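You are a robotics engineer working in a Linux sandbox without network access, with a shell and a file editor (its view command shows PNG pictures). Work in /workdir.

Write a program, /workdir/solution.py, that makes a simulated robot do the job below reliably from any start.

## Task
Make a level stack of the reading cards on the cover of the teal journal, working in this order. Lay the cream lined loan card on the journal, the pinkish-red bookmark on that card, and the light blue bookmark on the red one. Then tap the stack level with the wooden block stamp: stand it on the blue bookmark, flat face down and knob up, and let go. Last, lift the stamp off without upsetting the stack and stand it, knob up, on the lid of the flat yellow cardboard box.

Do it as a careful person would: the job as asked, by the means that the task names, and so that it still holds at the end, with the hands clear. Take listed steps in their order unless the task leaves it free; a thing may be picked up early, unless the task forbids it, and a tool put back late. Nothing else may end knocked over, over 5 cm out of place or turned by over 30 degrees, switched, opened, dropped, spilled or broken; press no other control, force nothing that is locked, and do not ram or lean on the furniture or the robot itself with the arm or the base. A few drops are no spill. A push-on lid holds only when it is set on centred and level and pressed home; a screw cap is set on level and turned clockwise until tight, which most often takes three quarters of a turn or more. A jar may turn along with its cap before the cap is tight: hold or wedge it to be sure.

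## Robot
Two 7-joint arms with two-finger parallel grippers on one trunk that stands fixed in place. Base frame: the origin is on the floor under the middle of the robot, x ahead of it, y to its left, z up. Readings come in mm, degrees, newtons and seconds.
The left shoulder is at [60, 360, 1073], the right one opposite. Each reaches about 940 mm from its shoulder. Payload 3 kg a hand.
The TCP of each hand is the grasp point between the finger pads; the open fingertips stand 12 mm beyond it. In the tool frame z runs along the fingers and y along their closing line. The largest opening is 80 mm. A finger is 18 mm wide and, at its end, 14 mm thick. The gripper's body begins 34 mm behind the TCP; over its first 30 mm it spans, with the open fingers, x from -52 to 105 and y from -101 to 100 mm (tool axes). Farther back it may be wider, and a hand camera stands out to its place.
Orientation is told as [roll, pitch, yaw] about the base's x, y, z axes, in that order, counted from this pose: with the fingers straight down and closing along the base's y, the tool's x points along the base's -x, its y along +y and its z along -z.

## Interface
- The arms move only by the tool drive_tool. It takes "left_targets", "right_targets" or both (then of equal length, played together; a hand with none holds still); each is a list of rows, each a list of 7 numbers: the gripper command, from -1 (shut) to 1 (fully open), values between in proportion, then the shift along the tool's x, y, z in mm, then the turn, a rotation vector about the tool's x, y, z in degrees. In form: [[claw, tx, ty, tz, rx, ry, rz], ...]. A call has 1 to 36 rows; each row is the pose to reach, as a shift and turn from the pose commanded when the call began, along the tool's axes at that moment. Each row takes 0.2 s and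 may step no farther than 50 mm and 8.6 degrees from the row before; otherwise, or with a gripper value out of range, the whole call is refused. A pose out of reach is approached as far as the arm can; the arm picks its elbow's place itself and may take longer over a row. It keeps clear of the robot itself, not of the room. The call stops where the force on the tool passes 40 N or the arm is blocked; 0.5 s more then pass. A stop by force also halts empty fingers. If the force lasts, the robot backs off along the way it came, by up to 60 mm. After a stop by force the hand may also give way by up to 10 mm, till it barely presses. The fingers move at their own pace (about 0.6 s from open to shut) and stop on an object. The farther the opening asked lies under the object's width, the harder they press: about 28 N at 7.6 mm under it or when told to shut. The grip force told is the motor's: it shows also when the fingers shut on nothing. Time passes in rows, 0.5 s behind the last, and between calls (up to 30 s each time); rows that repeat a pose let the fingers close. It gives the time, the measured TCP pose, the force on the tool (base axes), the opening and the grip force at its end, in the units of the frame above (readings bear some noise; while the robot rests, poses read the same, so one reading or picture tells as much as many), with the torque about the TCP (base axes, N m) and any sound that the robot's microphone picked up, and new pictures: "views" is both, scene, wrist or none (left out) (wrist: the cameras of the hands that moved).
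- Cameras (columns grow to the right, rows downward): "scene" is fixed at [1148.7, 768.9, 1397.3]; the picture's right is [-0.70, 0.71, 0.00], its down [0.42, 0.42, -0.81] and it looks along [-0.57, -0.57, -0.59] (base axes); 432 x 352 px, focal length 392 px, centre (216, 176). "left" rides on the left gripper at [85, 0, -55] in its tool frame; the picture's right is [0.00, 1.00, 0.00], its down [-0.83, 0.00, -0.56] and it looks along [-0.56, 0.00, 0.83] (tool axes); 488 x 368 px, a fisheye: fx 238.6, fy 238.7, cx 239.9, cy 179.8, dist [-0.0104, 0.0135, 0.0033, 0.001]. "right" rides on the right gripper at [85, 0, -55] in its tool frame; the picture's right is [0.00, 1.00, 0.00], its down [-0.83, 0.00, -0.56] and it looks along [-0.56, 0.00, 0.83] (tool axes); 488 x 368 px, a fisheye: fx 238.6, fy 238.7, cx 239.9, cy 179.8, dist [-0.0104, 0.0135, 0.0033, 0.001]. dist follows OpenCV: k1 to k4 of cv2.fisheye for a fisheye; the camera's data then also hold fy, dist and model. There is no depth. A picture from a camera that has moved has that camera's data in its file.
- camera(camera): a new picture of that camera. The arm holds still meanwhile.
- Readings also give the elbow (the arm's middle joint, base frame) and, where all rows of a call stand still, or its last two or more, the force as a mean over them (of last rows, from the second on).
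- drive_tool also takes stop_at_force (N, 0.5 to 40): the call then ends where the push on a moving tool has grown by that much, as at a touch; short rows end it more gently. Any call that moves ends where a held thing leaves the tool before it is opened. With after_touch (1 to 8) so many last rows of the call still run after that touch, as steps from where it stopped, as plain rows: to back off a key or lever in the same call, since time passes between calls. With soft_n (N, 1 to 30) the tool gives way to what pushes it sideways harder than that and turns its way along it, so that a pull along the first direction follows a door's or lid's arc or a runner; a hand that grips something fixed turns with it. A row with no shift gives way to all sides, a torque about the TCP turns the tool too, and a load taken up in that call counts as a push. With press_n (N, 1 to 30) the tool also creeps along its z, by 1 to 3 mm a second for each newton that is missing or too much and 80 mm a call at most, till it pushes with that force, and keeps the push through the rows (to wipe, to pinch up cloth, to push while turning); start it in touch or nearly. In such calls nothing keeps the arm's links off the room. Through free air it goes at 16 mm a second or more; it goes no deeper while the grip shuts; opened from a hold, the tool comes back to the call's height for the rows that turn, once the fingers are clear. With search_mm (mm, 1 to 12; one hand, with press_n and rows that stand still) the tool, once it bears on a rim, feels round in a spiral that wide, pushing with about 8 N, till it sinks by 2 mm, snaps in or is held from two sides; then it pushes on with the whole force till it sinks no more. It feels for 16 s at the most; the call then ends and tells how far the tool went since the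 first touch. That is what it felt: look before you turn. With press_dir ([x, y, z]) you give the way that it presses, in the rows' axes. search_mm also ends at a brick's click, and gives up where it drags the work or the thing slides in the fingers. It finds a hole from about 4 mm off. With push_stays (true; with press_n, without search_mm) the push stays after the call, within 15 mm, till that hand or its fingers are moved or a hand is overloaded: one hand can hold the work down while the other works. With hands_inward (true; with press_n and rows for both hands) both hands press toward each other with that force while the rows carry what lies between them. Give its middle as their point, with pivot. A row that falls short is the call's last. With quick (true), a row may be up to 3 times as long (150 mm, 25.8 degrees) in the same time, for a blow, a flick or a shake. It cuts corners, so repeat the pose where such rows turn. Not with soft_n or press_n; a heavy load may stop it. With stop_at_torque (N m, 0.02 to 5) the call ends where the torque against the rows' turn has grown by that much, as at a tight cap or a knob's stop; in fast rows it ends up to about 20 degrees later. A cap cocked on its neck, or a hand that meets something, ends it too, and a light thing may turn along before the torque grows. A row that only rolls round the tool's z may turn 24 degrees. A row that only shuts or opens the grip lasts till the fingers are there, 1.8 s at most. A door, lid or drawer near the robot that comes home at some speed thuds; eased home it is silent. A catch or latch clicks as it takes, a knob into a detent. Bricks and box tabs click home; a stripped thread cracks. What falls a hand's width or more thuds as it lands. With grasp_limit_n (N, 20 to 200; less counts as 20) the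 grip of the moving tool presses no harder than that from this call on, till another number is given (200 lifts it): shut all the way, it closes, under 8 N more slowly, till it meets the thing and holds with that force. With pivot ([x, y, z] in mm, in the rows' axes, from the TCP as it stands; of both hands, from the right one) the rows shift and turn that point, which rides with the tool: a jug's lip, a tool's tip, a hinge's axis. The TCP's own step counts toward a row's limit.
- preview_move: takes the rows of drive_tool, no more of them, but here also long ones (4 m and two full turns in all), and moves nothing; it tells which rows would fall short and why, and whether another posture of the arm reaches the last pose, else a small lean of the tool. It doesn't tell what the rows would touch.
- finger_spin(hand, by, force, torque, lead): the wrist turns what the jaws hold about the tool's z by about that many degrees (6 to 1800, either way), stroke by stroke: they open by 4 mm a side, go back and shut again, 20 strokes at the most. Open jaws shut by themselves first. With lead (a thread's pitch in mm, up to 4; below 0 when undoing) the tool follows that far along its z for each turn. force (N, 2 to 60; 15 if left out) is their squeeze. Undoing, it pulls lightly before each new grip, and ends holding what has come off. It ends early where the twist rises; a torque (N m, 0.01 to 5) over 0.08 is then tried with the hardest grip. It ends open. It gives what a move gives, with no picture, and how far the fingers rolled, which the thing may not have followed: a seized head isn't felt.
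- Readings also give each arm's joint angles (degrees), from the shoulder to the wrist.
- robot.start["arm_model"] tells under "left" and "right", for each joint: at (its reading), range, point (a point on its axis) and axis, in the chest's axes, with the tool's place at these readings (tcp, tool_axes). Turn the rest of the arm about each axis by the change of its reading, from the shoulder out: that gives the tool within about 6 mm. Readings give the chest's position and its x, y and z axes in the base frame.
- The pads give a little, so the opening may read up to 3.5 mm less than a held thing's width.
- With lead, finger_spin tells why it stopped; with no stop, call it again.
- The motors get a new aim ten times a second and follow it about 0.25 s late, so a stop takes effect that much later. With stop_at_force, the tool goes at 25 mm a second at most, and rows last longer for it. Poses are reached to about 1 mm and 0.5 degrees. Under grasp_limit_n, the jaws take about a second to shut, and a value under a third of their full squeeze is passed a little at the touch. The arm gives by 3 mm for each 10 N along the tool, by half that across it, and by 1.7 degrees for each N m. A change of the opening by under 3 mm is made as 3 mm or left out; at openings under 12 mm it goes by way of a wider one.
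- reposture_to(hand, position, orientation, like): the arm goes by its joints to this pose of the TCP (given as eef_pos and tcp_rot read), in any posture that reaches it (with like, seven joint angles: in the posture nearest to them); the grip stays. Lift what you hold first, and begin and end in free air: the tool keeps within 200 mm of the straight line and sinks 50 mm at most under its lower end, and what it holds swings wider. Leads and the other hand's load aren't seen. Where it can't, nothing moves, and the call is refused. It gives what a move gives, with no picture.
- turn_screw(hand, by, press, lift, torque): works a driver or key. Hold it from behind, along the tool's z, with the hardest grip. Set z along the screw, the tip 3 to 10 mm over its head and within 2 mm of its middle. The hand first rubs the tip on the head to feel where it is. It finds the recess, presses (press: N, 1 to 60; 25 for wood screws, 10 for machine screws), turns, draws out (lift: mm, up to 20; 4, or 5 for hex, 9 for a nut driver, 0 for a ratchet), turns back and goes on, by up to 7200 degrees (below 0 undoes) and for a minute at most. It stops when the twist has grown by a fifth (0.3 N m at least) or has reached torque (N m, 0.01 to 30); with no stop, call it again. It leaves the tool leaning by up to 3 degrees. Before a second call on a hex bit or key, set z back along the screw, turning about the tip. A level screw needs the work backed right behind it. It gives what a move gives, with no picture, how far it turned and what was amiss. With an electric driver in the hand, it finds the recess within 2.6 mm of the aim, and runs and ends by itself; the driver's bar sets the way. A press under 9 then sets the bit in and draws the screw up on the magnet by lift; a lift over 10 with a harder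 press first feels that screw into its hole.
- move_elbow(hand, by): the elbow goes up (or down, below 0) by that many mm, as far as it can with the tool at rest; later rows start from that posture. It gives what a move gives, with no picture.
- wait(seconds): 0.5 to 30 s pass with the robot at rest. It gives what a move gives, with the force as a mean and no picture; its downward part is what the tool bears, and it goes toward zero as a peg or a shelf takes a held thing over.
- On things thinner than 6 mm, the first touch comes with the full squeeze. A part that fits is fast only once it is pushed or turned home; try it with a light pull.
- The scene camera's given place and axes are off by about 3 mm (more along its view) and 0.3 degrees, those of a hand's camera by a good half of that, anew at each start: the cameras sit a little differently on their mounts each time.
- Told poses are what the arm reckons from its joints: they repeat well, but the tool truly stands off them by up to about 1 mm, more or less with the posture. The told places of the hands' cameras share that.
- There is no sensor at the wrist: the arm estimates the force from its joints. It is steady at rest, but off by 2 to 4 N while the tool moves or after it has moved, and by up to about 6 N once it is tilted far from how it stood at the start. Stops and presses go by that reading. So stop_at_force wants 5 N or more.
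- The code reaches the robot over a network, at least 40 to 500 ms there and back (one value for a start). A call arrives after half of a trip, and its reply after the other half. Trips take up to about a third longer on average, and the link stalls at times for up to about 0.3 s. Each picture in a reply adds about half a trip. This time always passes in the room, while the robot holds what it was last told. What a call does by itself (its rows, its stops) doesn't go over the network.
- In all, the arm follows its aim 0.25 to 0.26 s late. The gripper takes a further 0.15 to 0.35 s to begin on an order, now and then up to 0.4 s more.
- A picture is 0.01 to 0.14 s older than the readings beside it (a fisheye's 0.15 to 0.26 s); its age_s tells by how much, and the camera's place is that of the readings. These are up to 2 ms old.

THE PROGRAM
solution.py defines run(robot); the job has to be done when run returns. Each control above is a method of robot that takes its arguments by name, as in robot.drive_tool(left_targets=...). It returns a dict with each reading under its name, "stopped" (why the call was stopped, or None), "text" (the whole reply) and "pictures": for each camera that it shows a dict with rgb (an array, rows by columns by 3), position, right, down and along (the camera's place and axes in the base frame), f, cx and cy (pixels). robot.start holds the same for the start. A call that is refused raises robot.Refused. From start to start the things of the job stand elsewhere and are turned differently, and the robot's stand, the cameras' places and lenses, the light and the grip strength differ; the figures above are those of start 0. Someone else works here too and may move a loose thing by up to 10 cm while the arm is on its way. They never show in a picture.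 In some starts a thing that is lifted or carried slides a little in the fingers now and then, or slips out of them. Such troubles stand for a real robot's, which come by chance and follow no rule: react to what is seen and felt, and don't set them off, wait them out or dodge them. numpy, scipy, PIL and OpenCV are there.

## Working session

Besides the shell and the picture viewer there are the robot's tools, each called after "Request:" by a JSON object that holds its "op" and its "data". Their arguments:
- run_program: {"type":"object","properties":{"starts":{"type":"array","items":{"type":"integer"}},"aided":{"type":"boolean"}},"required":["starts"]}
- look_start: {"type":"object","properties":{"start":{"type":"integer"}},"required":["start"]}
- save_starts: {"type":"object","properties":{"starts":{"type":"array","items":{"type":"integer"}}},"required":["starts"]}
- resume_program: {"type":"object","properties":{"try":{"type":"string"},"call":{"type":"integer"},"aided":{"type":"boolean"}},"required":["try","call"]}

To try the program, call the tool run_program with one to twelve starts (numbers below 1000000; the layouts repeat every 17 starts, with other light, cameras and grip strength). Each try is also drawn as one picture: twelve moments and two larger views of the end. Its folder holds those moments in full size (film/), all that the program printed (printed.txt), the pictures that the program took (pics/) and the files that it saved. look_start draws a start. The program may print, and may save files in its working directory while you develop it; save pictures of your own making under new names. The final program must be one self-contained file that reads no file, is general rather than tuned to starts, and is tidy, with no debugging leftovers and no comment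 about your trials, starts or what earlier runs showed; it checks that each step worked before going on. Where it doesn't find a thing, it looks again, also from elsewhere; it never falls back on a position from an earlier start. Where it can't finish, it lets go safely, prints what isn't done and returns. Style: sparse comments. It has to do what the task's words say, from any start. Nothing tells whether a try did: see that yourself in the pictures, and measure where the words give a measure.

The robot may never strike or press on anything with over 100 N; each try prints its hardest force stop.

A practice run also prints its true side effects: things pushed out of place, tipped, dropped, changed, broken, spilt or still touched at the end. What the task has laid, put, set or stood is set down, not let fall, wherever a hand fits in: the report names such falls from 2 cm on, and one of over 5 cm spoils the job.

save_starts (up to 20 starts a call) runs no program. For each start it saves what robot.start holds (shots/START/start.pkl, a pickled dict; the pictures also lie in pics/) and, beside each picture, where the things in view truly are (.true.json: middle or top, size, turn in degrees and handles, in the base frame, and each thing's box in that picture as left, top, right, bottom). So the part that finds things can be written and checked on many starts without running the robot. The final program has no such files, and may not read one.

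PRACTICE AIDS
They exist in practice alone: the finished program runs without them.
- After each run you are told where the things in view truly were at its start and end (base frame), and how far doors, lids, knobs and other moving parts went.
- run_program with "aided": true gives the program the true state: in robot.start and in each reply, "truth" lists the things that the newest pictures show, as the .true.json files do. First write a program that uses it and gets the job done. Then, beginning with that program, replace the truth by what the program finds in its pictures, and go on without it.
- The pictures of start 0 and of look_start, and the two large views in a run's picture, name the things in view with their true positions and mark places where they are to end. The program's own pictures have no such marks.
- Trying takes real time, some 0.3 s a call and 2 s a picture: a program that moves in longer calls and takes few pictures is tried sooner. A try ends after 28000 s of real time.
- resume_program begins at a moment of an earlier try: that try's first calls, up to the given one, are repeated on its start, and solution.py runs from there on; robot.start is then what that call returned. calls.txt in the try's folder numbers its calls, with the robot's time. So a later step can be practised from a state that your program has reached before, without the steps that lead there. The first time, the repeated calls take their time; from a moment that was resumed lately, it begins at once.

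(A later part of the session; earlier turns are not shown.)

```bash
cd /workdir && cat src/d_plan.py
```

```text
# ---------------------------------------------------------------- planning

STACK = ('journal', 'card', 'red', 'blue')
BOOKMARKS, STAMPS = ('red', 'blue'), ('stamp', FALLEN)
BOTTOM_UP = ('box', *STACK, *STAMPS)
BASES = ('journal', 'box')
HOVER, CARRY, OVERHANG = 70, 20, 42
OPENING = {'red': 52, 'blue': 52, 'stamp': 60, FALLEN: 42}
# Spheres (x, y, z, radius) round the gripper's body, its camera and the wrist, in the tool's axes.
BODY = np.array([(0, y, -54, 22) for y in range(-80, 81, 32)] + [(0, y, -80, 30) for y in range(-72, 73, 36)]
                + [(-36, 0, -52, 20), (-36, 0, -80, 20), (55, 0, -70, 14), (90, -12, -58, 22), (90, 12, -58, 22),
                   (0, 65, -125, 35), (0, 0, -130, 60), (0, 0, -190, 55), (0, 0, -245, 55)], float)


def finger_points(opening):
    return np.array([(x, side * (opening / 2 + y), z) for side in (-1, 1) for x in (-9, 0, 9)
                     for y, z in ((0, TIP), (FINGER, TIP), (FINGER, -5), (25, -22))], float)


def tip_grips(places, height, yaws, pitches):
    """Poses in a thing's axes with the lowest edge of the fingertips at this height, and what each costs."""
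    grips = corners(places, (0,), (height,), yaws, pitches, (0,))
    costs = abs(grips[:, 0]) / 20 + abs(grips[:, 4]) / 5
    return shifted(backed(grips, TIP), np.outer(9 * abs(np.sin(np.radians(grips[:, 4]))), UP)), costs


def holding_grips(thing):
    if thing.name in BOOKMARKS:
        return tip_grips((-40, -20, 0, 20, 40), 0, (0, 180), (-15, 0, 15))
    if thing.name == 'stamp':
        grips = corners((0,), (0,), (KNOB_HEIGHT,), range(0, 360, 15), (-50, -40, -30, -15, 0, 15, 30, 40, 50), (0,))
        return grips, abs(grips[:, 4]) / 20
    grips, costs = [], []
    for depth, yaws in ((0, (-35, 0, 35, 145, 180, 215)), (24, (0, 180)), (49, (0, 180))):
        along, _, height = thing.stem(depth)
        grips.append(tip_grips((along,), height - 10, yaws, (-25, -12, 0, 12, 25))[0])
        costs.append(depth / 25 + abs(grips[-1][:, 4]) / 8)
    grips = np.vstack(grips)
    parts = np.vstack([BODY, np.pad(finger_points(OPENING[FALLEN]), ((0, 0), (0, 1)))])
    free = (thing.distance(tool_points(thing.place(grips), parts[:, :3])) - parts[:, 3]).min(1) > 3
    return grips[free], np.hstack(costs)[free]


def righting_grips(fallen, pitch):
    """One hold on the knob, in the axes of the stamp while it lies and once it is swung near enough upright."""
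    lying = (*fallen.stem(0) + UP, 0, pitch, 0)
    return backed(np.array([lying, (0, 0, KNOB_HEIGHT, -90, pitch + min(fallen.tilt, 90), 0)]), 4)


def card_grip(side, slope, lift):
    """The pose in the card's axes that holds its near end, sloping down to a far end this much lifted."""
    length, angle = SIZE['card'][0], np.radians(slope)
    at = np.array([length / 2, 0, lift]) + (length - TIP) * np.array([-np.cos(angle), 0, np.sin(angle)])
    return np.array([*at, 90 * side, 0, side * (slope - 90)])


def card_keys(side):
    """Key poses in the card's axes: to take it at the desk's edge, to raise it, and to lay it down."""
    grip, steep = card_grip(side, 0, .9), card_grip(side, 45, 0)
    take = [shifted(steep, (-70, 0, 120)), backed(grip, 38), grip]
    lift = [grip, card_grip(side, 16, 3), card_grip(side, 32, 5), card_grip(side, 32, SIZE['journal'][2] + CARRY)]
    lower_tip = tool_points(steep, np.array([[0, side * (WIDE / 2 + FINGER), TIP]]))[0]
    steep = shifted(steep, (2 - SIZE['card'][0] / 2, 0, 3) - lower_tip)
    lay = [card_grip(side, 32, CARRY), card_grip(side, 32, 1.5), steep, shifted(steep, (-25, 0, 0)),
           shifted(steep, (-35, 0, 70))]
    return np.array(take), np.array(lift), shifted(np.array(lay), (-4, 0, 0))


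def drag_paths(thing, goal, grips, count):
    """Poses that drag a flat thing to the goal. It lags in a turn, so they turn further than it has to."""
    turn = wrap(goal.yaw - thing.yaw)
    turn += turn / 5 + np.clip(turn / 2, -4, 4)
    return np.stack([Thing(thing.name, thing.toward(goal, share).at, thing.yaw + share * turn).place(grips)
                     for share in np.linspace(0, 1, count)], -2)


@dataclass
class Plan:
    cost: float
    arm: Arm
    grip: np.ndarray
    goal: Thing
    opening: float


def cheapest(plans):
    return min((plan for plan in plans if np.isfinite(plan.cost)), key=lambda plan: plan.cost, default=None)


class Desk:
    """What is known of the desk and the things on it, and what moves among them cost."""

    def __init__(self, level, edge):
        self.level, (self.edge, self.heading) = level, edge
        self.things, self.clutter, self.mishaps = {}, None, []

    def map_clutter(self, views):
        self.clutter = Clutter(views, self.level, (self.edge, self.heading), self.things.values())

    def inside(self, points):
        return (points - self.edge) @ unit(self.heading)

    def room(self, points, *skipped):
        return np.min([thing.distance(points) for name, thing in self.things.items() if name not in skipped], 0)

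    def beneath(self, thing):
        lower = [self.things[name] for name in BOTTOM_UP[:BOTTOM_UP.index(thing.name)] if name in self.things]
        return [other for other in lower if other.bears(thing) and thing.name != 'journal']

    def props(self, thing):
        """The things on whose rim this one may be leaning."""
        return [other for other in map(self.things.get, BASES)
                if other and other.margin(thing.outline(6)).min() < 4 and not other.bears(thing)]

    def buried(self, name):
        thing = self.things.get(name)
        return (name in STACK[1:] and thing and thing.at[2] > self.level + 8
                and any(lower is thing for upper in self.things.values() for lower in self.beneath(upper)))

    def floor(self, points, reach=0):
        """The height of the desk under the points, or of what lies flat on it within this reach."""
        heights = np.full(points.shape[:-1], self.level)
        for thing in self.things.values():
            if thing.name not in STAMPS:
                heights = np.maximum(heights, thing.top[2] * (thing.margin(points) < reach))
        return heights

    def could_rest(self, poses):
        """Whether a stamp in these poses has its ball or its block down on something, and neither inside it."""
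        ball = poses[:, :3]
        block = ball - (KNOB_HEIGHT - BLOCK[2] / 2) * stamp_axes(poses[:, 3:])[:, 2]
        over_edge = self.inside(ball) < 0
        return (((ball[:, 2] > self.floor(ball, -5) + 9) | over_edge) & (block[:, 2] > self.floor(block, -5) + 8)
                & ((ball[:, 2] < self.floor(ball, 13) + 17) | (block[:, 2] < self.floor(block) + 34)))

    def recognise_stamp(self, views, window):
        """Look for the stamp standing, and for a fallen one near where it was or where something went wrong."""
        def remoteness(points):
            return np.min([norm((points - place[:3])[..., :2]) for place in [known.at, *self.mishaps]], 0)
        known, close = self.things.get('stamp') or self.things.get(FALLEN), len(views) == 1
        grid = ground(*window, self.level, 2 if close else 3)
        grid = grid[self.clutter.distance(grid + KNOB_HEIGHT * UP) > KNOB_RADIUS]
        grid[:, 2] = self.floor(grid)
        score, pose = find_stamp(views, grid + KNOB_HEIGHT * UP)
        if known and score:
            score -= .08 * ramp(remoteness(pose[:3]), 130, 230)
        stamp = Thing('stamp', pose[:3] - KNOB_HEIGHT * UP, pose[5]) if score > (.4 if close else .35) else None
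        if known and score < .55:
            grid = grid[remoteness(grid) < 170][::1 + close]
            other, pose = find_stamp(views, np.vstack([grid + rise * UP for rise in range(-7, 70, 5)]), self.could_rest)
            if other > max(1.3 * score, .51 if close else .3):
                ball, (yaw, tilt, roll) = pose[:3], pose[3:]
                lowest = FallenStamp(ball, yaw, tilt, roll).at
                error = lowest[2] - self.floor(lowest)
                stamp = FallenStamp(ball - (abs(error) < 7) * error * UP, yaw, tilt, roll)
                if abs(tilt) < 17:
                    stamp = Thing('stamp', np.array([*ball[:2], self.floor(ball)]), yaw + roll)
        if stamp is None:
            return False
        if known and known.name == stamp.name == 'stamp':
            stamp.yaw = known.yaw + wrap(stamp.yaw - known.yaw)
            if close and norm(stamp.at - known.at) < 13:
                # A low view tells little about how far off it stands.
                sight = views[0].eye - stamp.top
                stamp.at[:2] = known.toward(stamp, (sight[2] / norm(sight)) ** 2).at[:2]
        if known:
            del self.things[known.name]
        self.things[stamp.name] = stamp
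        return True

    def recognise(self, name, views, window):
        """Look for the thing in the window and on what it may lie on. What lies on the journal moves with it."""
        def find(window, level, roll=0):
            partly_hidden = name == 'card' and level > self.level + 8 and 'journal' in self.things
            thing = find_flat(spine_side(views, self.things['journal']) if partly_hidden else views,
                              name, window, level, known, roll)
            return thing if thing and (not roll or self.props(thing)) else None
        if name in STAMPS:
            return self.recognise_stamp(views, window)
        known = self.things.get(name)
        if 'stamp' in self.things:
            stamp = self.things['stamp']
            outline = np.vstack([corners((-.5, .5), (-.5, .5), (0, .3)), corners((-.2, .2), (-.4, .4), (1,))])
            views = [view.without(stamp.world(outline * stamp.size)) for view in views]
        bases = [self.things[base] for base in BASES if base in self.things and name not in BASES]
        places = [(window, self.level)] + [(square(base.at, 80), base.top[2]) for base in bases]
        if name in BOOKMARKS:
            places += [(square(base.at, 110), self.level, roll) for roll in (35, 60) for base in bases]
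        if known and known.at[2] > self.level + 1:
            places.insert(0, (square(known.at, 50), known.at[2]))
        thing = next(filter(None, (find(*place) for place in places)), None)
        if thing is None:
            return False
        level = max([self.level] + [other.top[2] for other in self.beneath(thing)])
        if abs(level - thing.at[2]) > 2:
            thing = find(square(thing.at, 50), level) or thing
        thing.at[2] = level
        if known:
            thing.yaw = known.yaw + wrap(thing.yaw - known.yaw)
        for rider in self.things.values():
            if name == 'journal' and known and rider.at[2] > known.top[2] - 1 and known.bears(rider):
                rider.at, rider.yaw = thing.world(known.local(rider.at)), rider.yaw + thing.yaw - known.yaw
        self.things[name] = thing
        return True

    def rests_on(self, name, support, slack):
        thing, below = self.things[name], self.things[support]
        along, across, rise = abs(below.local(thing.at) - below.size[2] * UP)
        if support == 'box':
            along, across = along / 1.5, across / 2
        askew = 0 if name == 'stamp' else abs(wrap(thing.yaw - below.yaw))
        return rise < 1 and max(along / 10, across / 6, askew / 6) < slack

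    def rate(self, arm, paths, joints, opening, name=None, supports=(), limit=BAD):
        """For each path: its cost, its least room toward unknown things and the joint angles at its end.
        The named thing is left out, and the fingers and their load may touch the supports."""
        joints, strain, pivots = arm.trace(paths, joints)
        tips = tool_points(paths, np.vstack([finger_points(opening), arm.load]))
        forearm = np.linspace(pivots[..., 4, :], pivots[..., 3, :], 4, axis=-2)
        body = np.concatenate([tool_points(paths, BODY[:, :3]), forearm], -2)
        radii = np.append(BODY[:, 3], [68] * 4)
        from_desk = np.maximum(-self.inside(body), body[..., 2] - self.level)
        parked = np.linspace(arm.shoulder, arm.home[:3], 5) * (1, -1, 1)
        from_parked_arm = norm(np.minimum(body[..., None, :] - parked, (np.inf, np.inf, 0))).min(-1) - 80
        room = np.minimum((np.min([self.room(body, name), from_desk, from_parked_arm], 0) - radii).min(-1),
                          self.room(tips, name, *supports).min(-1))
        loose = np.minimum((self.clutter.distance(body) - radii).min(-1), self.clutter.distance(tips).min(-1))
        hard = strain + penalty(room - 2, 15)
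        costs = hard + 3 * np.log1p(penalty(loose, 25, 2))
        return np.where(hard.max(1) < limit, costs.max(1) + costs.mean(1), np.inf), loose.min(1), joints[:, -1]

    def distrust(self, poses):
        """A cost for poses like those in which something went wrong."""
        return sum(6 * np.exp(-(norm(poses[..., :3] - pose[:3]) / 60) ** 2 - (norm(poses[..., 3:] - pose[3:]) / 40) ** 2)
                   for pose in self.mishaps)

    def rate_grips(self, arm, thing, grips, opening):
        poses = arm.unwound(thing.place(grips))
        paths = filled(np.stack([backed(poses, HOVER), poses], 1), 2)
        supports = [other.name for other in self.beneath(thing)]
        costs = self.rate(arm, paths, arm.usual_joints(poses), opening, thing.name, supports)[0]
        return costs + self.distrust(poses) + norm(poses - arm.pose) / 150, poses

    def plan_put(self, arm, grips, costs, goals, inertia=0):
        plans = []
        for goal, extra in goals:
            total, poses = self.rate_grips(arm, goal, grips, OPENING[goal.name])
            total += costs + extra + inertia * ramp(norm(poses - arm.pose), 25, 40)
            plans.append(Plan(total.min(), arm, grips[total.argmin()], goal, OPENING[goal.name]))
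        return cheapest(plans)

    def plan_carry(self, arms, name, goals):
        grips, extra = holding_grips(self.things[name])
        plans = []
        for arm in arms:
            costs = extra + self.rate_grips(arm, self.things[name], grips, OPENING[name])[0]
            usable = np.isfinite(costs)
            if usable.any():
                plans.append(self.plan_put(arm, grips[usable], costs[usable], goals))
        return cheapest(filter(None, plans))

    def plan_righting(self, arms, fallen):
        """Take the fallen stamp by its knob and swing it upright, to a goal in the air."""
        plans = []
        supports = [other.name for other in self.beneath(fallen)]
        over = np.array([*fallen.ball[:2], self.floor(fallen.ball, 60) + CARRY])
        goals = [Thing('stamp', over, fallen.yaw + 90 + turn) for turn in range(-150, 151, 30)]
        for arm in arms:
            for pitch in arm.grip[4:5] if arm.held else np.array([0, 7]) - min(fallen.tilt, 90) / 2:
                grip, upright = righting_grips(fallen, pitch)
                pose = fallen.place(grip)
                lead = [] if arm.held else [backed(pose, HOVER), pose]
                paths = filled([(*lead, raised(pose, CARRY), goal.place(upright)) for goal in goals], 6)
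                paths += (arm.onward(pose) if arm.held else arm.unwound(pose)) - pose
                joints = arm.trace(filled([(arm.pose, paths[0, 0])], 12), arm.joints)[0][0, -1]
                costs = self.rate(arm, paths, joints, OPENING[FALLEN], FALLEN, supports, np.inf if arm.held else BAD)[0]
                costs += (norm(paths[:, 0] - arm.pose) + norm(paths[:, -1] - paths[:, 0])) / 150
                plans.append(Plan(costs.min() + self.distrust(paths[0, 6]), arm, grip, goals[costs.argmin()], OPENING[FALLEN]))
        return cheapest(plans)

    def plan_shove(self, arms, name, goals):
        """Fingertips press on the flat thing and drag it; only wide ones can turn it."""
        thing, plans = self.things[name], []
        supports = [other.name for other in self.beneath(thing) + self.props(thing) if other.margin(thing.at) < 0]
        others = [other for other in self.things.values() if other.name not in (name, *supports)]
        for goal, extra in goals:
            rims = np.array([thing.toward(goal, share).outline(10) + UP / 2 for share in np.linspace(0, 1, 7)])
            for room, scale in [(other.margin(rims), BAD) for other in others] + [(self.clutter.distance(rims), 4)]:
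                extra += penalty(room[1:].min() + max(0, 10 - room[0].min()), 20, scale)
            for arm, opening in product(arms if extra < 2 * BAD else (), (WIDE, 20)):
                places = (0,) if opening == WIDE else range(-50, 51, 25)
                yaws = (0, 90, 180, 270) if opening + 2 * FINGER < thing.size[1] else (90, 270)
                grips, costs = tip_grips(places, thing.size[2], yaws, (-35, -20, 0, 20, 35))
                for prop in self.props(thing)[:1]:
                    grips, costs = np.vstack([shifted(grips, (0, y, 0)) for y in (-6, 0, 6)]), np.tile(costs, 3)
                    room = prop.margin(thing.world(grips[:, :3]))
                    costs += (room.max() - room) / 8 + abs(grips[:, 1]) / 6
                paths = drag_paths(thing, goal, grips, 7)
                paths += arm.unwound(paths[:, :1]) - paths[:, :1]
                on_desk = self.inside(tool_points(paths, finger_points(opening)[1::4])).min((1, 2)) > 8
                paths = np.concatenate([backed(paths[:, :1], HOVER), paths], 1)
                costs += self.rate(arm, paths, arm.usual_joints(paths[:, 0]), opening, name, supports)[0]
                costs += np.where(on_desk, extra, np.inf) + self.distrust(paths[:, 1])
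                costs += norm(paths[:, 0] - arm.pose) / 150 + (opening < WIDE) * abs(wrap(goal.yaw - thing.yaw))
                plans.append(Plan(costs.min(), arm, grips[costs.argmin()], goal, opening))
        return cheapest(plans)

    def plan_lay(self, arm, leads, joints, goals, inertia=0):
        """For each run of lead poses and its first posture: the cost of laying the card after it, and where."""
        places = [Thing('card', goal.at, self.heading + wrap(goal.yaw - self.heading, 360)) for goal, _ in goals]
        lay = card_keys(arm.mirror)[2]
        paths = filled([np.vstack([lead, place.place(lay)]) for lead, place in product(leads, places)], 4)
        costs = self.rate(arm, paths, np.repeat(joints, len(places), 0), WIDE, 'card', ['journal'])[0]
        costs += inertia * (abs(paths[:, -1, 3] - paths[:, 0, 3]) > 15)
        costs = costs.reshape(len(leads), -1) + [extra for _, extra in goals]
        return costs.min(1), [places[i] for i in costs.argmin(1)]

    def plan_edge_grips(self, arms, cards, goals, count=12):
        """Ways to take the card where it juts over the edge and lay it. Their grip is the posture to come in with."""
        plans = []
        for arm in arms:
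            take, lift, _ = card_keys(arm.mirror)
            tries = [(card, extra, (0, 45, elbow, 148, wrist, 100, -90))
                     for card, extra in cards for elbow in (-25, -5, 15) for wrist in (-140, 140)]
            paths = filled([card.place(take[::-1]) for card, _, _ in tries], 5)
            joints = arm.solve(paths[:, 0], np.array([seed for *_, seed in tries], float), 40)[0]
            costs, _, entries = self.rate(arm, paths, joints, 30, 'card')
            costs += self.distrust(paths[:, 0])
            order = np.argsort(costs + [extra for _, extra, _ in tries])
            few = [i for sign in (-1, 1) for i in order[np.isfinite(costs[order]) & (joints[order, 4] * sign > 0)][:count]]
            if few:
                costs[few] += self.plan_lay(arm, [tries[i][0].place(lift) for i in few], joints[few], goals)[0]
                plans += [Plan(costs[i] + tries[i][1], arm, entries[i], tries[i][0], 30) for i in few]
        return sorted((plan for plan in plans if np.isfinite(plan.cost)), key=lambda plan: plan.cost)

    def jutting(self, at, yaw):
        """The card moved square to the edge until it juts out by OVERHANG."""
        depth = (SIZE['card'][0] / 2 - OVERHANG) * np.cos(np.radians(yaw - self.heading))
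        return Thing('card', at + (depth - self.inside(at)) * unit(self.heading), yaw)

    def plan_route(self, arm, goals, limit=1.5 * BAD):
        """Key poses of the best way to one of the goals and its room toward unknown things, or None."""
        start = arm.pose
        detours = product((0, 30, 70, 130, 210), (False, True), ((0, 0), (-70, 0), (-170, 0), (-60, 110), (-60, -110)),
                          (0, .5, 1))
        for options, good in (([(0, False, (0, 0), .5)], 2), (list(detours), np.inf)):
            routes = []
            for goal, (rise, level, aside, turned) in product(goals, options):
                first, last = raised(start, rise), raised(goal, rise)
                if level:
                    first[2] = last[2] = max(first[2], last[2])
                middle = shifted((first + last) / 2, (*aside, 0))
                middle[3:] = first[3:] + turned * (last[3:] - first[3:])
                routes.append([start, first, middle, last, goal])
            routes = np.array(routes)
            costs, loose, _ = self.rate(arm, filled(routes, 7), arm.joints, arm.opening, arm.held, limit=limit)
            if costs.min() < good:
                costs += norm(np.diff(routes, axis=1)).sum(1) / 200
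                if arm.held:
                    over_desk = self.inside(tool_points(routes, arm.load)).mean(2).min(1)
                    costs += routes[..., 2].max(1) / 40 + 4 * ramp(over_desk, 30, 0)
                dbg('route', len(routes), routes[costs.argmin()][1:4, :4].round().tolist(), costs.min().round(1), loose[costs.argmin()].round())  #DBG
                return routes[costs.argmin()][1:], loose[costs.argmin()]
        return None

    def goals_on(self, name, support):
        """Ways for the thing to lie on the middle of the support, each with a cost for lying askew."""
        below = self.things[support]
        turns = range(0, 360, 180 if name in BOOKMARKS else 30)
        return [(Thing(name, below.top, below.yaw + turn), (support != 'box') * abs(wrap(turn)) / 10) for turn in turns]

    def free_spots(self, name, arms, near, count=8):
        """Clear places on the desk for the thing, near a point and in easy reach of the arms, each with a cost."""
        thing = self.things[name]
        spots = [Thing(name, self.edge + depth * unit(self.heading) + along * unit(self.heading + 90), yaw)
                 for depth, along in product(range(60, 241, 30), range(-540, 541, 30))
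                 for yaw in (thing.yaw, self.heading, self.heading + 90)]
        rims = np.array([spot.outline(20) + UP for spot in spots])
        places = np.array([spot.at for spot in spots])
        room = np.minimum(self.room(rims, name), self.clutter.distance(rims)).min(1)
        costs = (penalty(room, 100 if name == 'stamp' else 50) + penalty(self.inside(rims).min(1), 25)
                 + norm(places - near) / 150 + np.where(room > 15, 0, np.inf))
        for arm in arms:
            costs += penalty(780 - norm((places - arm.shoulder)[:, :2]), 80)
        return [(Thing(name, spots[i].at, spots[i].yaw + turn), costs[i]) for i in np.argsort(costs)[:count]
                if np.isfinite(costs[i]) for turn in (0, 180)]

    def nudges(self, name, count=12):
        """Places close by that give the flat thing more room, each with a cost."""
        thing, goals = self.things[name], []
        for reach, way in product((30, 55, 85, 120, 160), range(0, 360, 20)):
            goal = Thing(name, thing.at + reach * unit(way), thing.yaw)
            rims = np.array([thing.toward(goal, share).outline(10) for share in (0, .3, .6, 1)])
            room = np.min([other.margin(rims).min(1) for other in self.things.values() if other is not thing], 0)
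            if self.inside(goal.at) > 22 and room.min() > min(room[0], 8) - 3:
                loose = self.clutter.distance(rims[-1] + UP).min()
                goals.append((goal, reach / 60 + penalty(min(room[-1], loose), 35, 5) + penalty(self.inside(goal.at), 60)))
        return sorted(goals, key=lambda goal: goal[1])[:count]
```

```bash
cd /workdir && cat src/b_vision.py
```

```text
# ---------------------------------------------------------------- seeing

def likeness(name, tint):
    """How much a colour is that of the named thing. Colours are log ratios against the desk's wood."""
    light, rg, gb = np.moveaxis(tint, -1, 0)
    if name == 'desk':
        return ramp(abs(rg), .09, .05) * ramp(gb, -.15, -.10) * ramp(gb, .19, .13) * ramp(light, -.9, -.7)
    if name == 'bare':
        return likeness('desk', tint) * ramp(light, -.42, -.28)
    if name == 'stamp':
        return ramp(rg, -.08, -.04) * ramp(rg, .24, .17) * ramp(gb, -.16, -.09) * ramp(gb, .8, .62)
    if name == 'rubber':
        return ramp(rg, .25, .5)
    if name == 'card':
        return (ramp(rg + gb, -.14, -.23) * ramp(rg + gb, -.58, -.46) * ramp(rg, -.04, -.08)
                * ramp(gb, -.04, -.10) * ramp(light, -.25, -.05))
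    if name == 'red':
        return ramp(rg - gb, .15, .35) * ramp(rg, 0, .08) * ramp(gb, -.05, -.15)
    if name == 'blue':
        return ramp(rg + gb, -.42, -.56) * ramp(rg - gb, -.2, -.08) * ramp(rg, -.1, -.18) * ramp(light, -.75, -.5)
    if name == 'box':
        return likeness('yellow', tint) * ramp(light, -.75, -.55) * ramp(gb, .95, .7)
    if name == 'glare':
        return ramp(rg, -.04, -.08) * ramp(rg, -.3, -.2) * ramp(light, -.25, -.05)
    if name == 'yellow':
        return ramp(gb - rg, .05, .15) * ramp(gb - 4.5 * rg, .2, .33) * ramp(rg, -.3, -.2) * ramp(light, -1.6, -1.3)
    return ramp(rg, -.22, -.36) * ramp(gb - rg, .03, .15) * ramp(light, .1, -.1)


def read_pixels(image, pixels):
    flat = pixels.reshape(-1, 2).clip(-9, 9999).astype(np.float32)
    padded = np.pad(flat, ((0, -len(flat) % 1024), (0, 0))).reshape(-1, 1024, 2)
    values = cv2.remap(image, padded, None, cv2.INTER_LINEAR).reshape(-1, image.shape[2])
    return values[:len(flat)].reshape(*pixels.shape[:-1], -1)


class View:
    """One picture, with the hand that carries the camera and its load masked out."""

    def __init__(self, picture, tool=None, load=None):
        self.picture = picture
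        self.eye = np.asarray(picture['position'], float)
        self.axes = np.array([picture['right'], picture['down'], picture['along']], float)
        log = np.log(cv2.GaussianBlur(np.asarray(picture['rgb'], np.float32), (0, 0), 0.6) + 8)
        self.tint = np.dstack([log.mean(2), log[..., 0] - log[..., 1], log[..., 1] - log[..., 2],
                               self.free_pixels(log.shape[:2], tool, load)]).astype(np.float32)
        tint, seen = self.sample(ground(540, 860, -700, 700, 760, 6))
        wood = seen & (abs(tint[..., 1] - .15) < .11) & (abs(tint[..., 2] - .25) < .19)
        self.tint[..., :3] -= np.median(tint[wood], 0) if wood.sum() > 40 else (5.1, .15, .25)

    def free_pixels(self, shape, tool, load):
        free = np.ones(shape, np.uint8)
        if tool is None:
            return free
        rows, cols = np.indices(shape)
        free[np.hypot(cols - self.picture['cx'], rows - self.picture['cy']) > 1.05 * self.picture['f']] = 0
        free[rows > self.picture['cy'] + 0.5 * self.picture['f']] = 0
        at, frame, gap = tool
        parts = [at + corners((-12, 12), side * (gap / 2 + np.array(y)), z) @ frame.T
                 for side in (-1, 1) for y, z in (((-1, 16), (-16, 14)), ((0, 30), (-40, -6)))]
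        for part in parts + ([] if load is None else [load]):
            free *= self.outside(part)
        return cv2.erode(free, np.ones((3, 3), np.uint8))

    def outside(self, points):
        hull = cv2.convexHull(self.pixels(points).clip(-2000, 2000).astype(np.int32))
        return cv2.fillConvexPoly(np.ones(np.shape(self.picture['rgb'])[:2], np.uint8), hull, 0)

    def without(self, points):
        view = deepcopy(self)
        view.tint[..., 3] *= self.outside(points)
        return view

    def pixels(self, points):
        camera = self.picture
        local = (points - self.eye) @ self.axes.T
        if camera.get('model') == 'fisheye':
            radius = np.maximum(norm(local[..., :2]), 1e-6)
            angle = np.arctan2(radius, local[..., 2])
            scale = angle * np.polyval([*camera['dist'][::-1], 1], angle ** 2) / radius
        else:
            scale = 1 / np.maximum(local[..., 2], 1e-3)
        focal = camera['f'], camera.get('fy', camera['f'])
        return local[..., :2] * scale[..., None] * focal + (camera['cx'] - .5, camera['cy'] - .5)

    def sample(self, points):
        """The colours seen at these points, and whether they are in view at all."""
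        values = read_pixels(self.tint, self.pixels(points))
        return values[..., :3], values[..., 3] > .99

    @cached_property
    def edges(self):
        """Each pixel's edge direction as a doubled angle; its length nears one where it stands out locally."""
        across, down = (cv2.Sobel(self.tint[..., :3], -1, *order) * (1, 1.5, 1.5) for order in ((1, 0), (0, 1)))
        squared = ((down - 1j * across) ** 2).sum(2)
        field = cv2.GaussianBlur(np.dstack([squared.real, squared.imag]), (0, 0), .8)
        usual = .15 * cv2.GaussianBlur(abs(squared), (0, 0), 3) + np.median(abs(squared))
        return (field / (norm(field) + usual + 1e-9)[..., None]).astype(np.float32)

    def along_edges(self, points, directions):
        """How well edges in the picture run along these directions at these points, from -1 to 1."""
        pixels = self.pixels(points)
        way = ((self.pixels(points + directions) - pixels) @ (1, 1j)) ** 2
        return (read_pixels(self.edges, pixels) @ (1, -1j) * way).real / (abs(way) + 1e-9)

    def passes(self, points, centres):
        """How far the lines of sight to the points (centre, point, 3) pass from the centres."""
        return norm(np.cross((centres - self.eye)[:, None], points - self.eye)) / norm(points - self.eye)

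    def weight(self, points):
        return (300 / np.maximum(norm(points - self.eye), 150)) ** 2


def ground(x0, x1, y0, y1, z, step):
    x, y = np.meshgrid(np.arange(x0, x1, step), np.arange(y0, y1, step), indexing='ij')
    return np.dstack([x, y, np.full(x.shape, z)]).astype(float)


def square(middle, reach):
    return np.repeat(middle[:2], 2) + (-reach, reach, -reach, reach)


def blend(views, points, measure):
    """A measure of colour averaged over the views, nearer ones counting more, and where any view sees."""
    total = weights = 0
    for view in views:
        tint, seen = view.sample(points)
        weight = seen * view.weight(points)
        total, weights = total + weight * measure(tint), weights + weight
    return total / np.maximum(weights, 1e-6), weights > 0


def desk_level(views):
    """The height at which the views agree best on the pattern of the desk's top."""
    def agreement(z):
        points = ground(560, 820, -600, 600, z, 4)
        total = squares = 0
        for view in views:
            tint, seen = view.sample(points)
            fine = (cv2.GaussianBlur(tint, (0, 0), .7) - cv2.GaussianBlur(tint, (0, 0), 2)) * (1, 3, 3)
            fine = np.tanh(fine / .05) * ndimage.binary_erosion(seen, iterations=4)[..., None]
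            total, squares = total + fine, squares + fine ** 2
        return (total ** 2).sum() / squares.sum()
    rough = max(np.arange(680., 841, 8), key=agreement)
    return max(rough + np.arange(-6, 7), key=agreement)


def find_edge(views, level):
    """The desk's front edge as a point on it and the heading that leads in from it, or None."""
    origin, step, width, front_face = np.array([560., 0, level]), 3, 5, 4
    inward, along = np.arange(-200, 201, step), np.arange(-600, 601, 15)
    best, edge = .25, None
    for angle in np.arange(-16, 16.1, .5):
        points = origin + inward[:, None, None] * unit(angle) + along[None, :, None] * unit(angle + 90)
        wood, seen = blend(views, points, lambda tint: likeness('desk', tint))
        mean = ndimage.uniform_filter1d(wood, width, 0)
        seen = ndimage.minimum_filter1d(seen, width, 0)
        both = seen[width:] & seen[:-width]
        rise = ((mean[width:] - mean[:-width]) * both).sum(1) / np.maximum(both.sum(1), len(along) / 4)
        if rise.max() > best:
            depth = inward[rise.argmax()] + step * width / 2 + front_face
            best, edge = rise.max(), (origin + depth * unit(angle), angle)
    dbg('edge', best, edge)  #DBG
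    return edge


def face_likeness(name, tint):
    """The thing's own colour, or less surely one that may lie over it."""
    covers = {'journal': ('card', 'red', 'blue'), 'box': ('glare',)}.get(name, ())
    return np.max([likeness(name, tint)] + [.6 * likeness(cover, tint) for cover in covers], 0)


def outline_likeness(name, tint):
    if name == 'journal':
        return np.maximum(likeness(name, tint), .6 * (1 - likeness('stamp', tint)))
    return np.maximum(face_likeness(name, tint), likeness('yellow' if name == 'box' else name, tint))


def fit_outline(views, thing, roll=0):
    """Move the thing, rolled up onto a long edge by this much, onto its outline in the views.
    Also gives the share of the outline that agrees."""
    border, outward = rim(thing.size, 6)
    turn = Rotation.from_euler('x', roll, degrees=True)
    border = turn.apply(border)
    border[:, 2] -= border[:, 2].min()
    share, step, width = 0, .5, 5
    for reach in (10, 7, 6):
        offsets = np.arange(-reach - step * width, reach + step * width + .1, step)
        rows, shifts, weights, visible, slack = [], [], [], [], []
        points, normals = thing.world(border), outward @ thing.axes
        for view in views:
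            far_side = ((view.eye - points) * normals).sum(1) < 0
            edge = points + np.where(far_side | (thing.size[2] < 5), thing.size[2], 0)[:, None] * UP
            tint, seen = view.sample(edge[:, None] + normals[:, None] * offsets[:, None])
            mean = ndimage.uniform_filter1d(outline_likeness(thing.name, tint), width, 1)
            drop = (mean[:, :-width] - mean[:, width:])[:, width // 2:-(width // 2)]
            peak = drop.max(1)
            crest = np.maximum(drop - .8 * peak[:, None], 0) + 1e-9
            places = (offsets[:-width] + step * width / 2)[width // 2:-(width // 2)]
            shifts.append((crest * places).sum(1) / crest.sum(1))
            slack.append(1 + norm(edge - view.eye) / 100 + thing.size[2] / 15)
            face_on = not roll or thing.local(view.eye) @ turn.apply(UP) > .3 * norm(view.eye - thing.at)
            visible.append(seen.all(1) * view.weight(edge) * face_on)
            weights.append(visible[-1] * (peak > .25))
            rows.append(np.column_stack([normals[:, :2], np.cross(points - thing.at, normals)[:, 2] / 50]))
        rows, shifts, weights = np.vstack(rows), np.concatenate(shifts), np.concatenate(weights)
        change = np.zeros(3)
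        for scale in (reach, reach / 2, 1.5, 1.5):
            robust = rows.T * weights / (1 + ((shifts - rows @ change) / scale) ** 2) ** 2
            change = np.linalg.solve(robust @ rows + .02 * np.eye(3), robust @ shifts)
        thing = Thing(thing.name, thing.at + (*change[:2], 0), thing.yaw + np.degrees(change[2] / 50))
        agreeing = weights * (abs(shifts - rows @ change) < np.concatenate(slack))
        covered = (np.sum(visible, 0) > 0).mean()
        share = agreeing.sum() / max(np.sum(visible), 1e-6) * ramp(covered, .15, .4)
    return thing, share


def guess_flat(views, name, window, level, expected):
    """The likeliest places by colour alone, and the expected one, each with a score."""
    length, width, height = SIZE[name]
    step, ring = 3, 9
    half = int(np.hypot(length, width) / 2 / step) + 5
    points = ground(*(window + half * step * np.array([-1, 1, -1, 1])), level + height, step)
    like, seen = blend(views, points, lambda tint: face_likeness(name, tint))
    cells = np.mgrid[-half:half + 1, -half:half + 1].transpose(1, 2, 0) * step

    def mean_under(mask):
        kernel = (mask / mask.sum()).astype(np.float32)
        total, part = (cv2.matchTemplate(a.astype(np.float32), kernel, cv2.TM_CCORR) for a in (like, seen))
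        return total / (.75 * part + .25)

    def around(thing, mm, degrees):
        return (abs(wrap(yaws - thing.yaw)) < degrees)[:, None, None] & (norm(places - thing.at) < mm)
    places, yaws, scores = points[half:-half, half:-half] - height * UP, np.arange(0, 180, 6), []
    for yaw in yaws:
        out = np.maximum(abs(cells @ unit(yaw)[:2]) - length / 2, abs(cells @ unit(yaw + 90)[:2]) - width / 2)
        scores.append(mean_under(out < -1) - mean_under((out > 2) & (out < 2 + ring)))
    scores = np.array(scores)
    if expected:
        yield scores[around(expected, 6, 6)].max(initial=0) + .12, expected
    for _ in range(3):
        turn, row, column = np.unravel_index(scores.argmax(), scores.shape)
        guess = Thing(name, places[row, column], yaws[turn])
        yield scores.max(), guess
        scores[around(guess, length / 2, 45)] = 0


def match_flat(views, name, window, level, expected, rolls=(0,)):
    best, match = .53, None
    for (score, guess), roll in product(guess_flat(views, name, window, level, expected), rolls):
        score += abs(roll) / 400
        if score > .42:
            thing, share = fit_outline(views, guess, roll)
            dbg('flat', name, round(float(score), 2), round(float(share), 2), thing.at.round(1), round(thing.yaw, 1), roll or '')  #DBG
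            if np.sqrt(score) * share > best:
                best, match = np.sqrt(score) * share, thing
    return match


def find_flat(views, name, window, level, expected=None, roll=0):
    """The flat thing that lies at this level somewhere in the window (x0, x1, y0, y1), or None.
    Glare may spoil some of the views, so two single ones that agree will also do."""
    thing = match_flat(views, name, window, level, expected, {roll, -roll})
    if thing or roll or len(views) == 1:
        return thing
    singles = [(view, match_flat([view], name, window, level, expected)) for view in views]
    for (view, one), (other_view, other) in combinations(singles, 2):
        if one and other and one.agrees(other, 8):
            return fit_outline([view, other_view], one)[0]
    return None


def spine_side(views, journal):
    """The views without the open side of the journal, where the rise of the cover hides a card."""
    halves = [journal.world(corners(np.linspace(-75, 75, 16), side * np.linspace(5, 85, 17), journal.size[2:]))
              for side in (-1, 1)]
    hidden = min(halves, key=lambda half: blend(views, half, lambda tint: likeness('card', tint))[0].mean())
    return [view.without(hidden) for view in views]


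def knob_fit(view, ball, axes, with_neck=True):
    """Evidence in one view for the stamp's ball and neck in each pose, and its weight."""
    axis, ray = axes[:, None, 2], (ball - view.eye)[:, None] / norm(ball - view.eye)[:, None, None]
    across = np.cross(axis, ray)
    across /= norm(across)[..., None] + 1e-9
    angles = np.radians(np.linspace(-140, 140, 17))[:, None]
    outward = np.sin(angles) * across + np.cos(angles) * np.cross(ray, across)
    agreement = view.along_edges(ball[:, None] + KNOB_RADIUS * outward, np.cross(ray, outward))
    used, inner = np.ones(agreement.shape), ball[:, None] + .7 * KNOB_RADIUS * outward[:, ::2]
    if with_neck:
        sides, depths = corners((-NECK_RADIUS, NECK_RADIUS), (33, 27, 21, 15)).T[..., None]
        stem = ball[:, None] - depths * axis
        neck = stem + sides * across
        agreement = np.hstack([agreement, view.along_edges(neck, axis)])
        used, inner = np.hstack([used, view.passes(neck, ball) > KNOB_RADIUS]), np.hstack([inner, stem[:, :3]])
    tint, seen = view.sample(inner)
    fit = np.average(agreement, 1, used) - .5 * (1 - likeness('stamp', tint).mean(1))
    return fit, seen.all(1) * view.weight(ball)


def block_fit(view, ball, axes):
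    """The same for the edges and faces of the stamp's block."""
    edges = np.array([((BLOCK - UP) / 2 * (one + other + share * np.cross(one, other)) + (11 - KNOB_HEIGHT) * UP, one, other)
                      for one, other in combinations(np.vstack([np.eye(3), -np.eye(3)]), 2)
                      for share in np.linspace(-.85, .85, int(abs(np.cross(one, other)) @ BLOCK / 6))])
    points, normals = ball[:, None] + edges[:, 0] @ axes, edges[:, 1:] @ axes[:, None]
    facing = ((view.eye - points)[:, :, None] * normals).sum(3) > .25 * norm(view.eye - points)[..., None]
    used = facing.any(2)
    for depth, radius in ((0, KNOB_RADIUS), (18, NECK_RADIUS), (29, NECK_RADIUS)):
        used &= view.passes(points, ball - depth * axes[:, 2]) > radius + 1
    agreement = view.along_edges(points, np.cross(normals[:, :, 0], normals[:, :, 1]))
    tint, seen = view.sample(points[:, :, None] - 6 * normals[:, :, ::-1])
    colour = np.where(edges[:, 1:, 2] < 0, likeness('rubber', tint), likeness('stamp', tint))
    fit = (agreement * used).sum(1) / (used.sum(1) + 1) - .5 * (1 - np.average(colour, (1, 2), facing))
    return fit, (seen.mean((1, 2)) > .6) * view.weight(ball)


def find_stamp(views, balls, possible=None):
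    """The best fit of the stamp with its ball near one of these points: its score, and the ball's place with
    the stamp's yaw, tilt and roll. It stands, unless a test is given for the poses in which it may have fallen."""
    def over_views(fit, tries):
        total, weights = np.zeros((2, len(tries)))
        axes = stamp_axes(tries[:, 3:])
        for view in views:
            near = view.sample(tries[:, :3])[1] & (view.weight(tries[:, :3]) > .3)
            if near.any():
                value, weight = fit(view, tries[near, :3], axes[near])
                total[near] += value * weight
                weights[near] += weight
        return total / (weights + .15)

    def best_of(tries, changes, count, fits=(knob_fit, block_fit)):
        tries = np.unique((tries[:, None] + corners(*changes)).reshape(-1, 6), axis=0)
        if fallen and knob_fit in fits:
            tries = tries[possible(tries)]
        scores = np.hstack([np.mean([over_views(fit, tries[i:i + 5000]) for fit in fits], 0)
                            for i in range(0, len(tries), 5000)] + [[]])
        return tries[np.argsort(-scores)[:count]], scores.max(initial=0)
    fallen, same = possible is not None, [(0,)]
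    if len(balls):
        balls = balls[blend(views, balls, lambda tint: likeness('stamp', tint))[0] > .5]
    tries = best_of(np.pad(balls, ((0, 0), (0, 3))), same * 6, 1000 if fallen else 200,
                    [partial(knob_fit, with_neck=not fallen)])[0]
    if fallen:
        tries = best_of(tries, same * 3 + [range(0, 360, 15), range(15, 121, 15)] + same, 1000, [knob_fit])[0]
    tries = best_of(tries, same * 5 + [range(0, 180, 15 if fallen else 10)], 12)[0]
    for step, count in ((2, 12),) * fallen + ((2, 6), (1, 3), (1, 1), (.5, 1)):
        tries, score = best_of(tries, [sorted({-size * step, 0, size * step}) for size in
                                       ((1, 1, 1, 2, 2, 2) if fallen else (1, 1, 0, 0, 0, 2))], count)
    dbg('fallen stamp' if fallen else 'stamp', round(score, 2), tries.ravel().round(1))  #DBG
    return score, tries.ravel()


class Clutter:
    """How high the other things on the desk may be: space through which bare desk is seen is empty."""
    WINDOW, STEP, KNOWN, TALL = (420, 1140, -900, 900), 6, 150, 360

    def __init__(self, views, level, edge, things):
        self.level = level
        base = ground(*self.WINDOW, level, self.STEP)
        inside = (base - edge[0]) @ unit(edge[1])
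        rises = np.arange(0, self.KNOWN, self.STEP)
        height = np.full(inside.shape, self.TALL)
        height[inside < 10] = 0
        for rise in rises:
            open_cells = height == self.TALL
            points = base[open_cells] + rise * UP
            votes = np.zeros(len(points))
            for view in views:
                tint, seen = view.sample(points)
                hits = view.eye + (points - view.eye) * (view.eye[2] - level) / (view.eye[2] - level - rise)
                bare = likeness('bare', tint)
                for thing in things:
                    if thing.size[2] < 5:
                        bare[thing.distance(hits) < 8] = 1
                votes += seen * bare * ((hits - edge[0]) @ unit(edge[1]) > 0)
            height[open_cells] = np.where(votes > 1.3, rise, self.TALL)
        for thing in things:
            height[thing.distance(base + UP) < 13] = 0
        self.height = ndimage.grey_opening(height, size=(2, 2))
        rises = np.arange(0, self.TALL + 60, self.STEP)
        from_tall = self.STEP * ndimage.distance_transform_edt(self.height < self.TALL)
        overhang = 55 * ramp(rises, 60, 120) * (rises < self.TALL)
        solid = (self.height[..., None] > rises) | (from_tall[..., None] < overhang)
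        self.field = ((ndimage.distance_transform_edt(~solid) - ndimage.distance_transform_edt(solid) - .5)
                      * self.STEP).astype(np.float32)

    def distance(self, points):
        cells = (points - (self.WINDOW[0], self.WINDOW[2], self.level)) / self.STEP
        return ndimage.map_coordinates(self.field, np.moveaxis(cells, -1, 0), order=1, mode='nearest')
```

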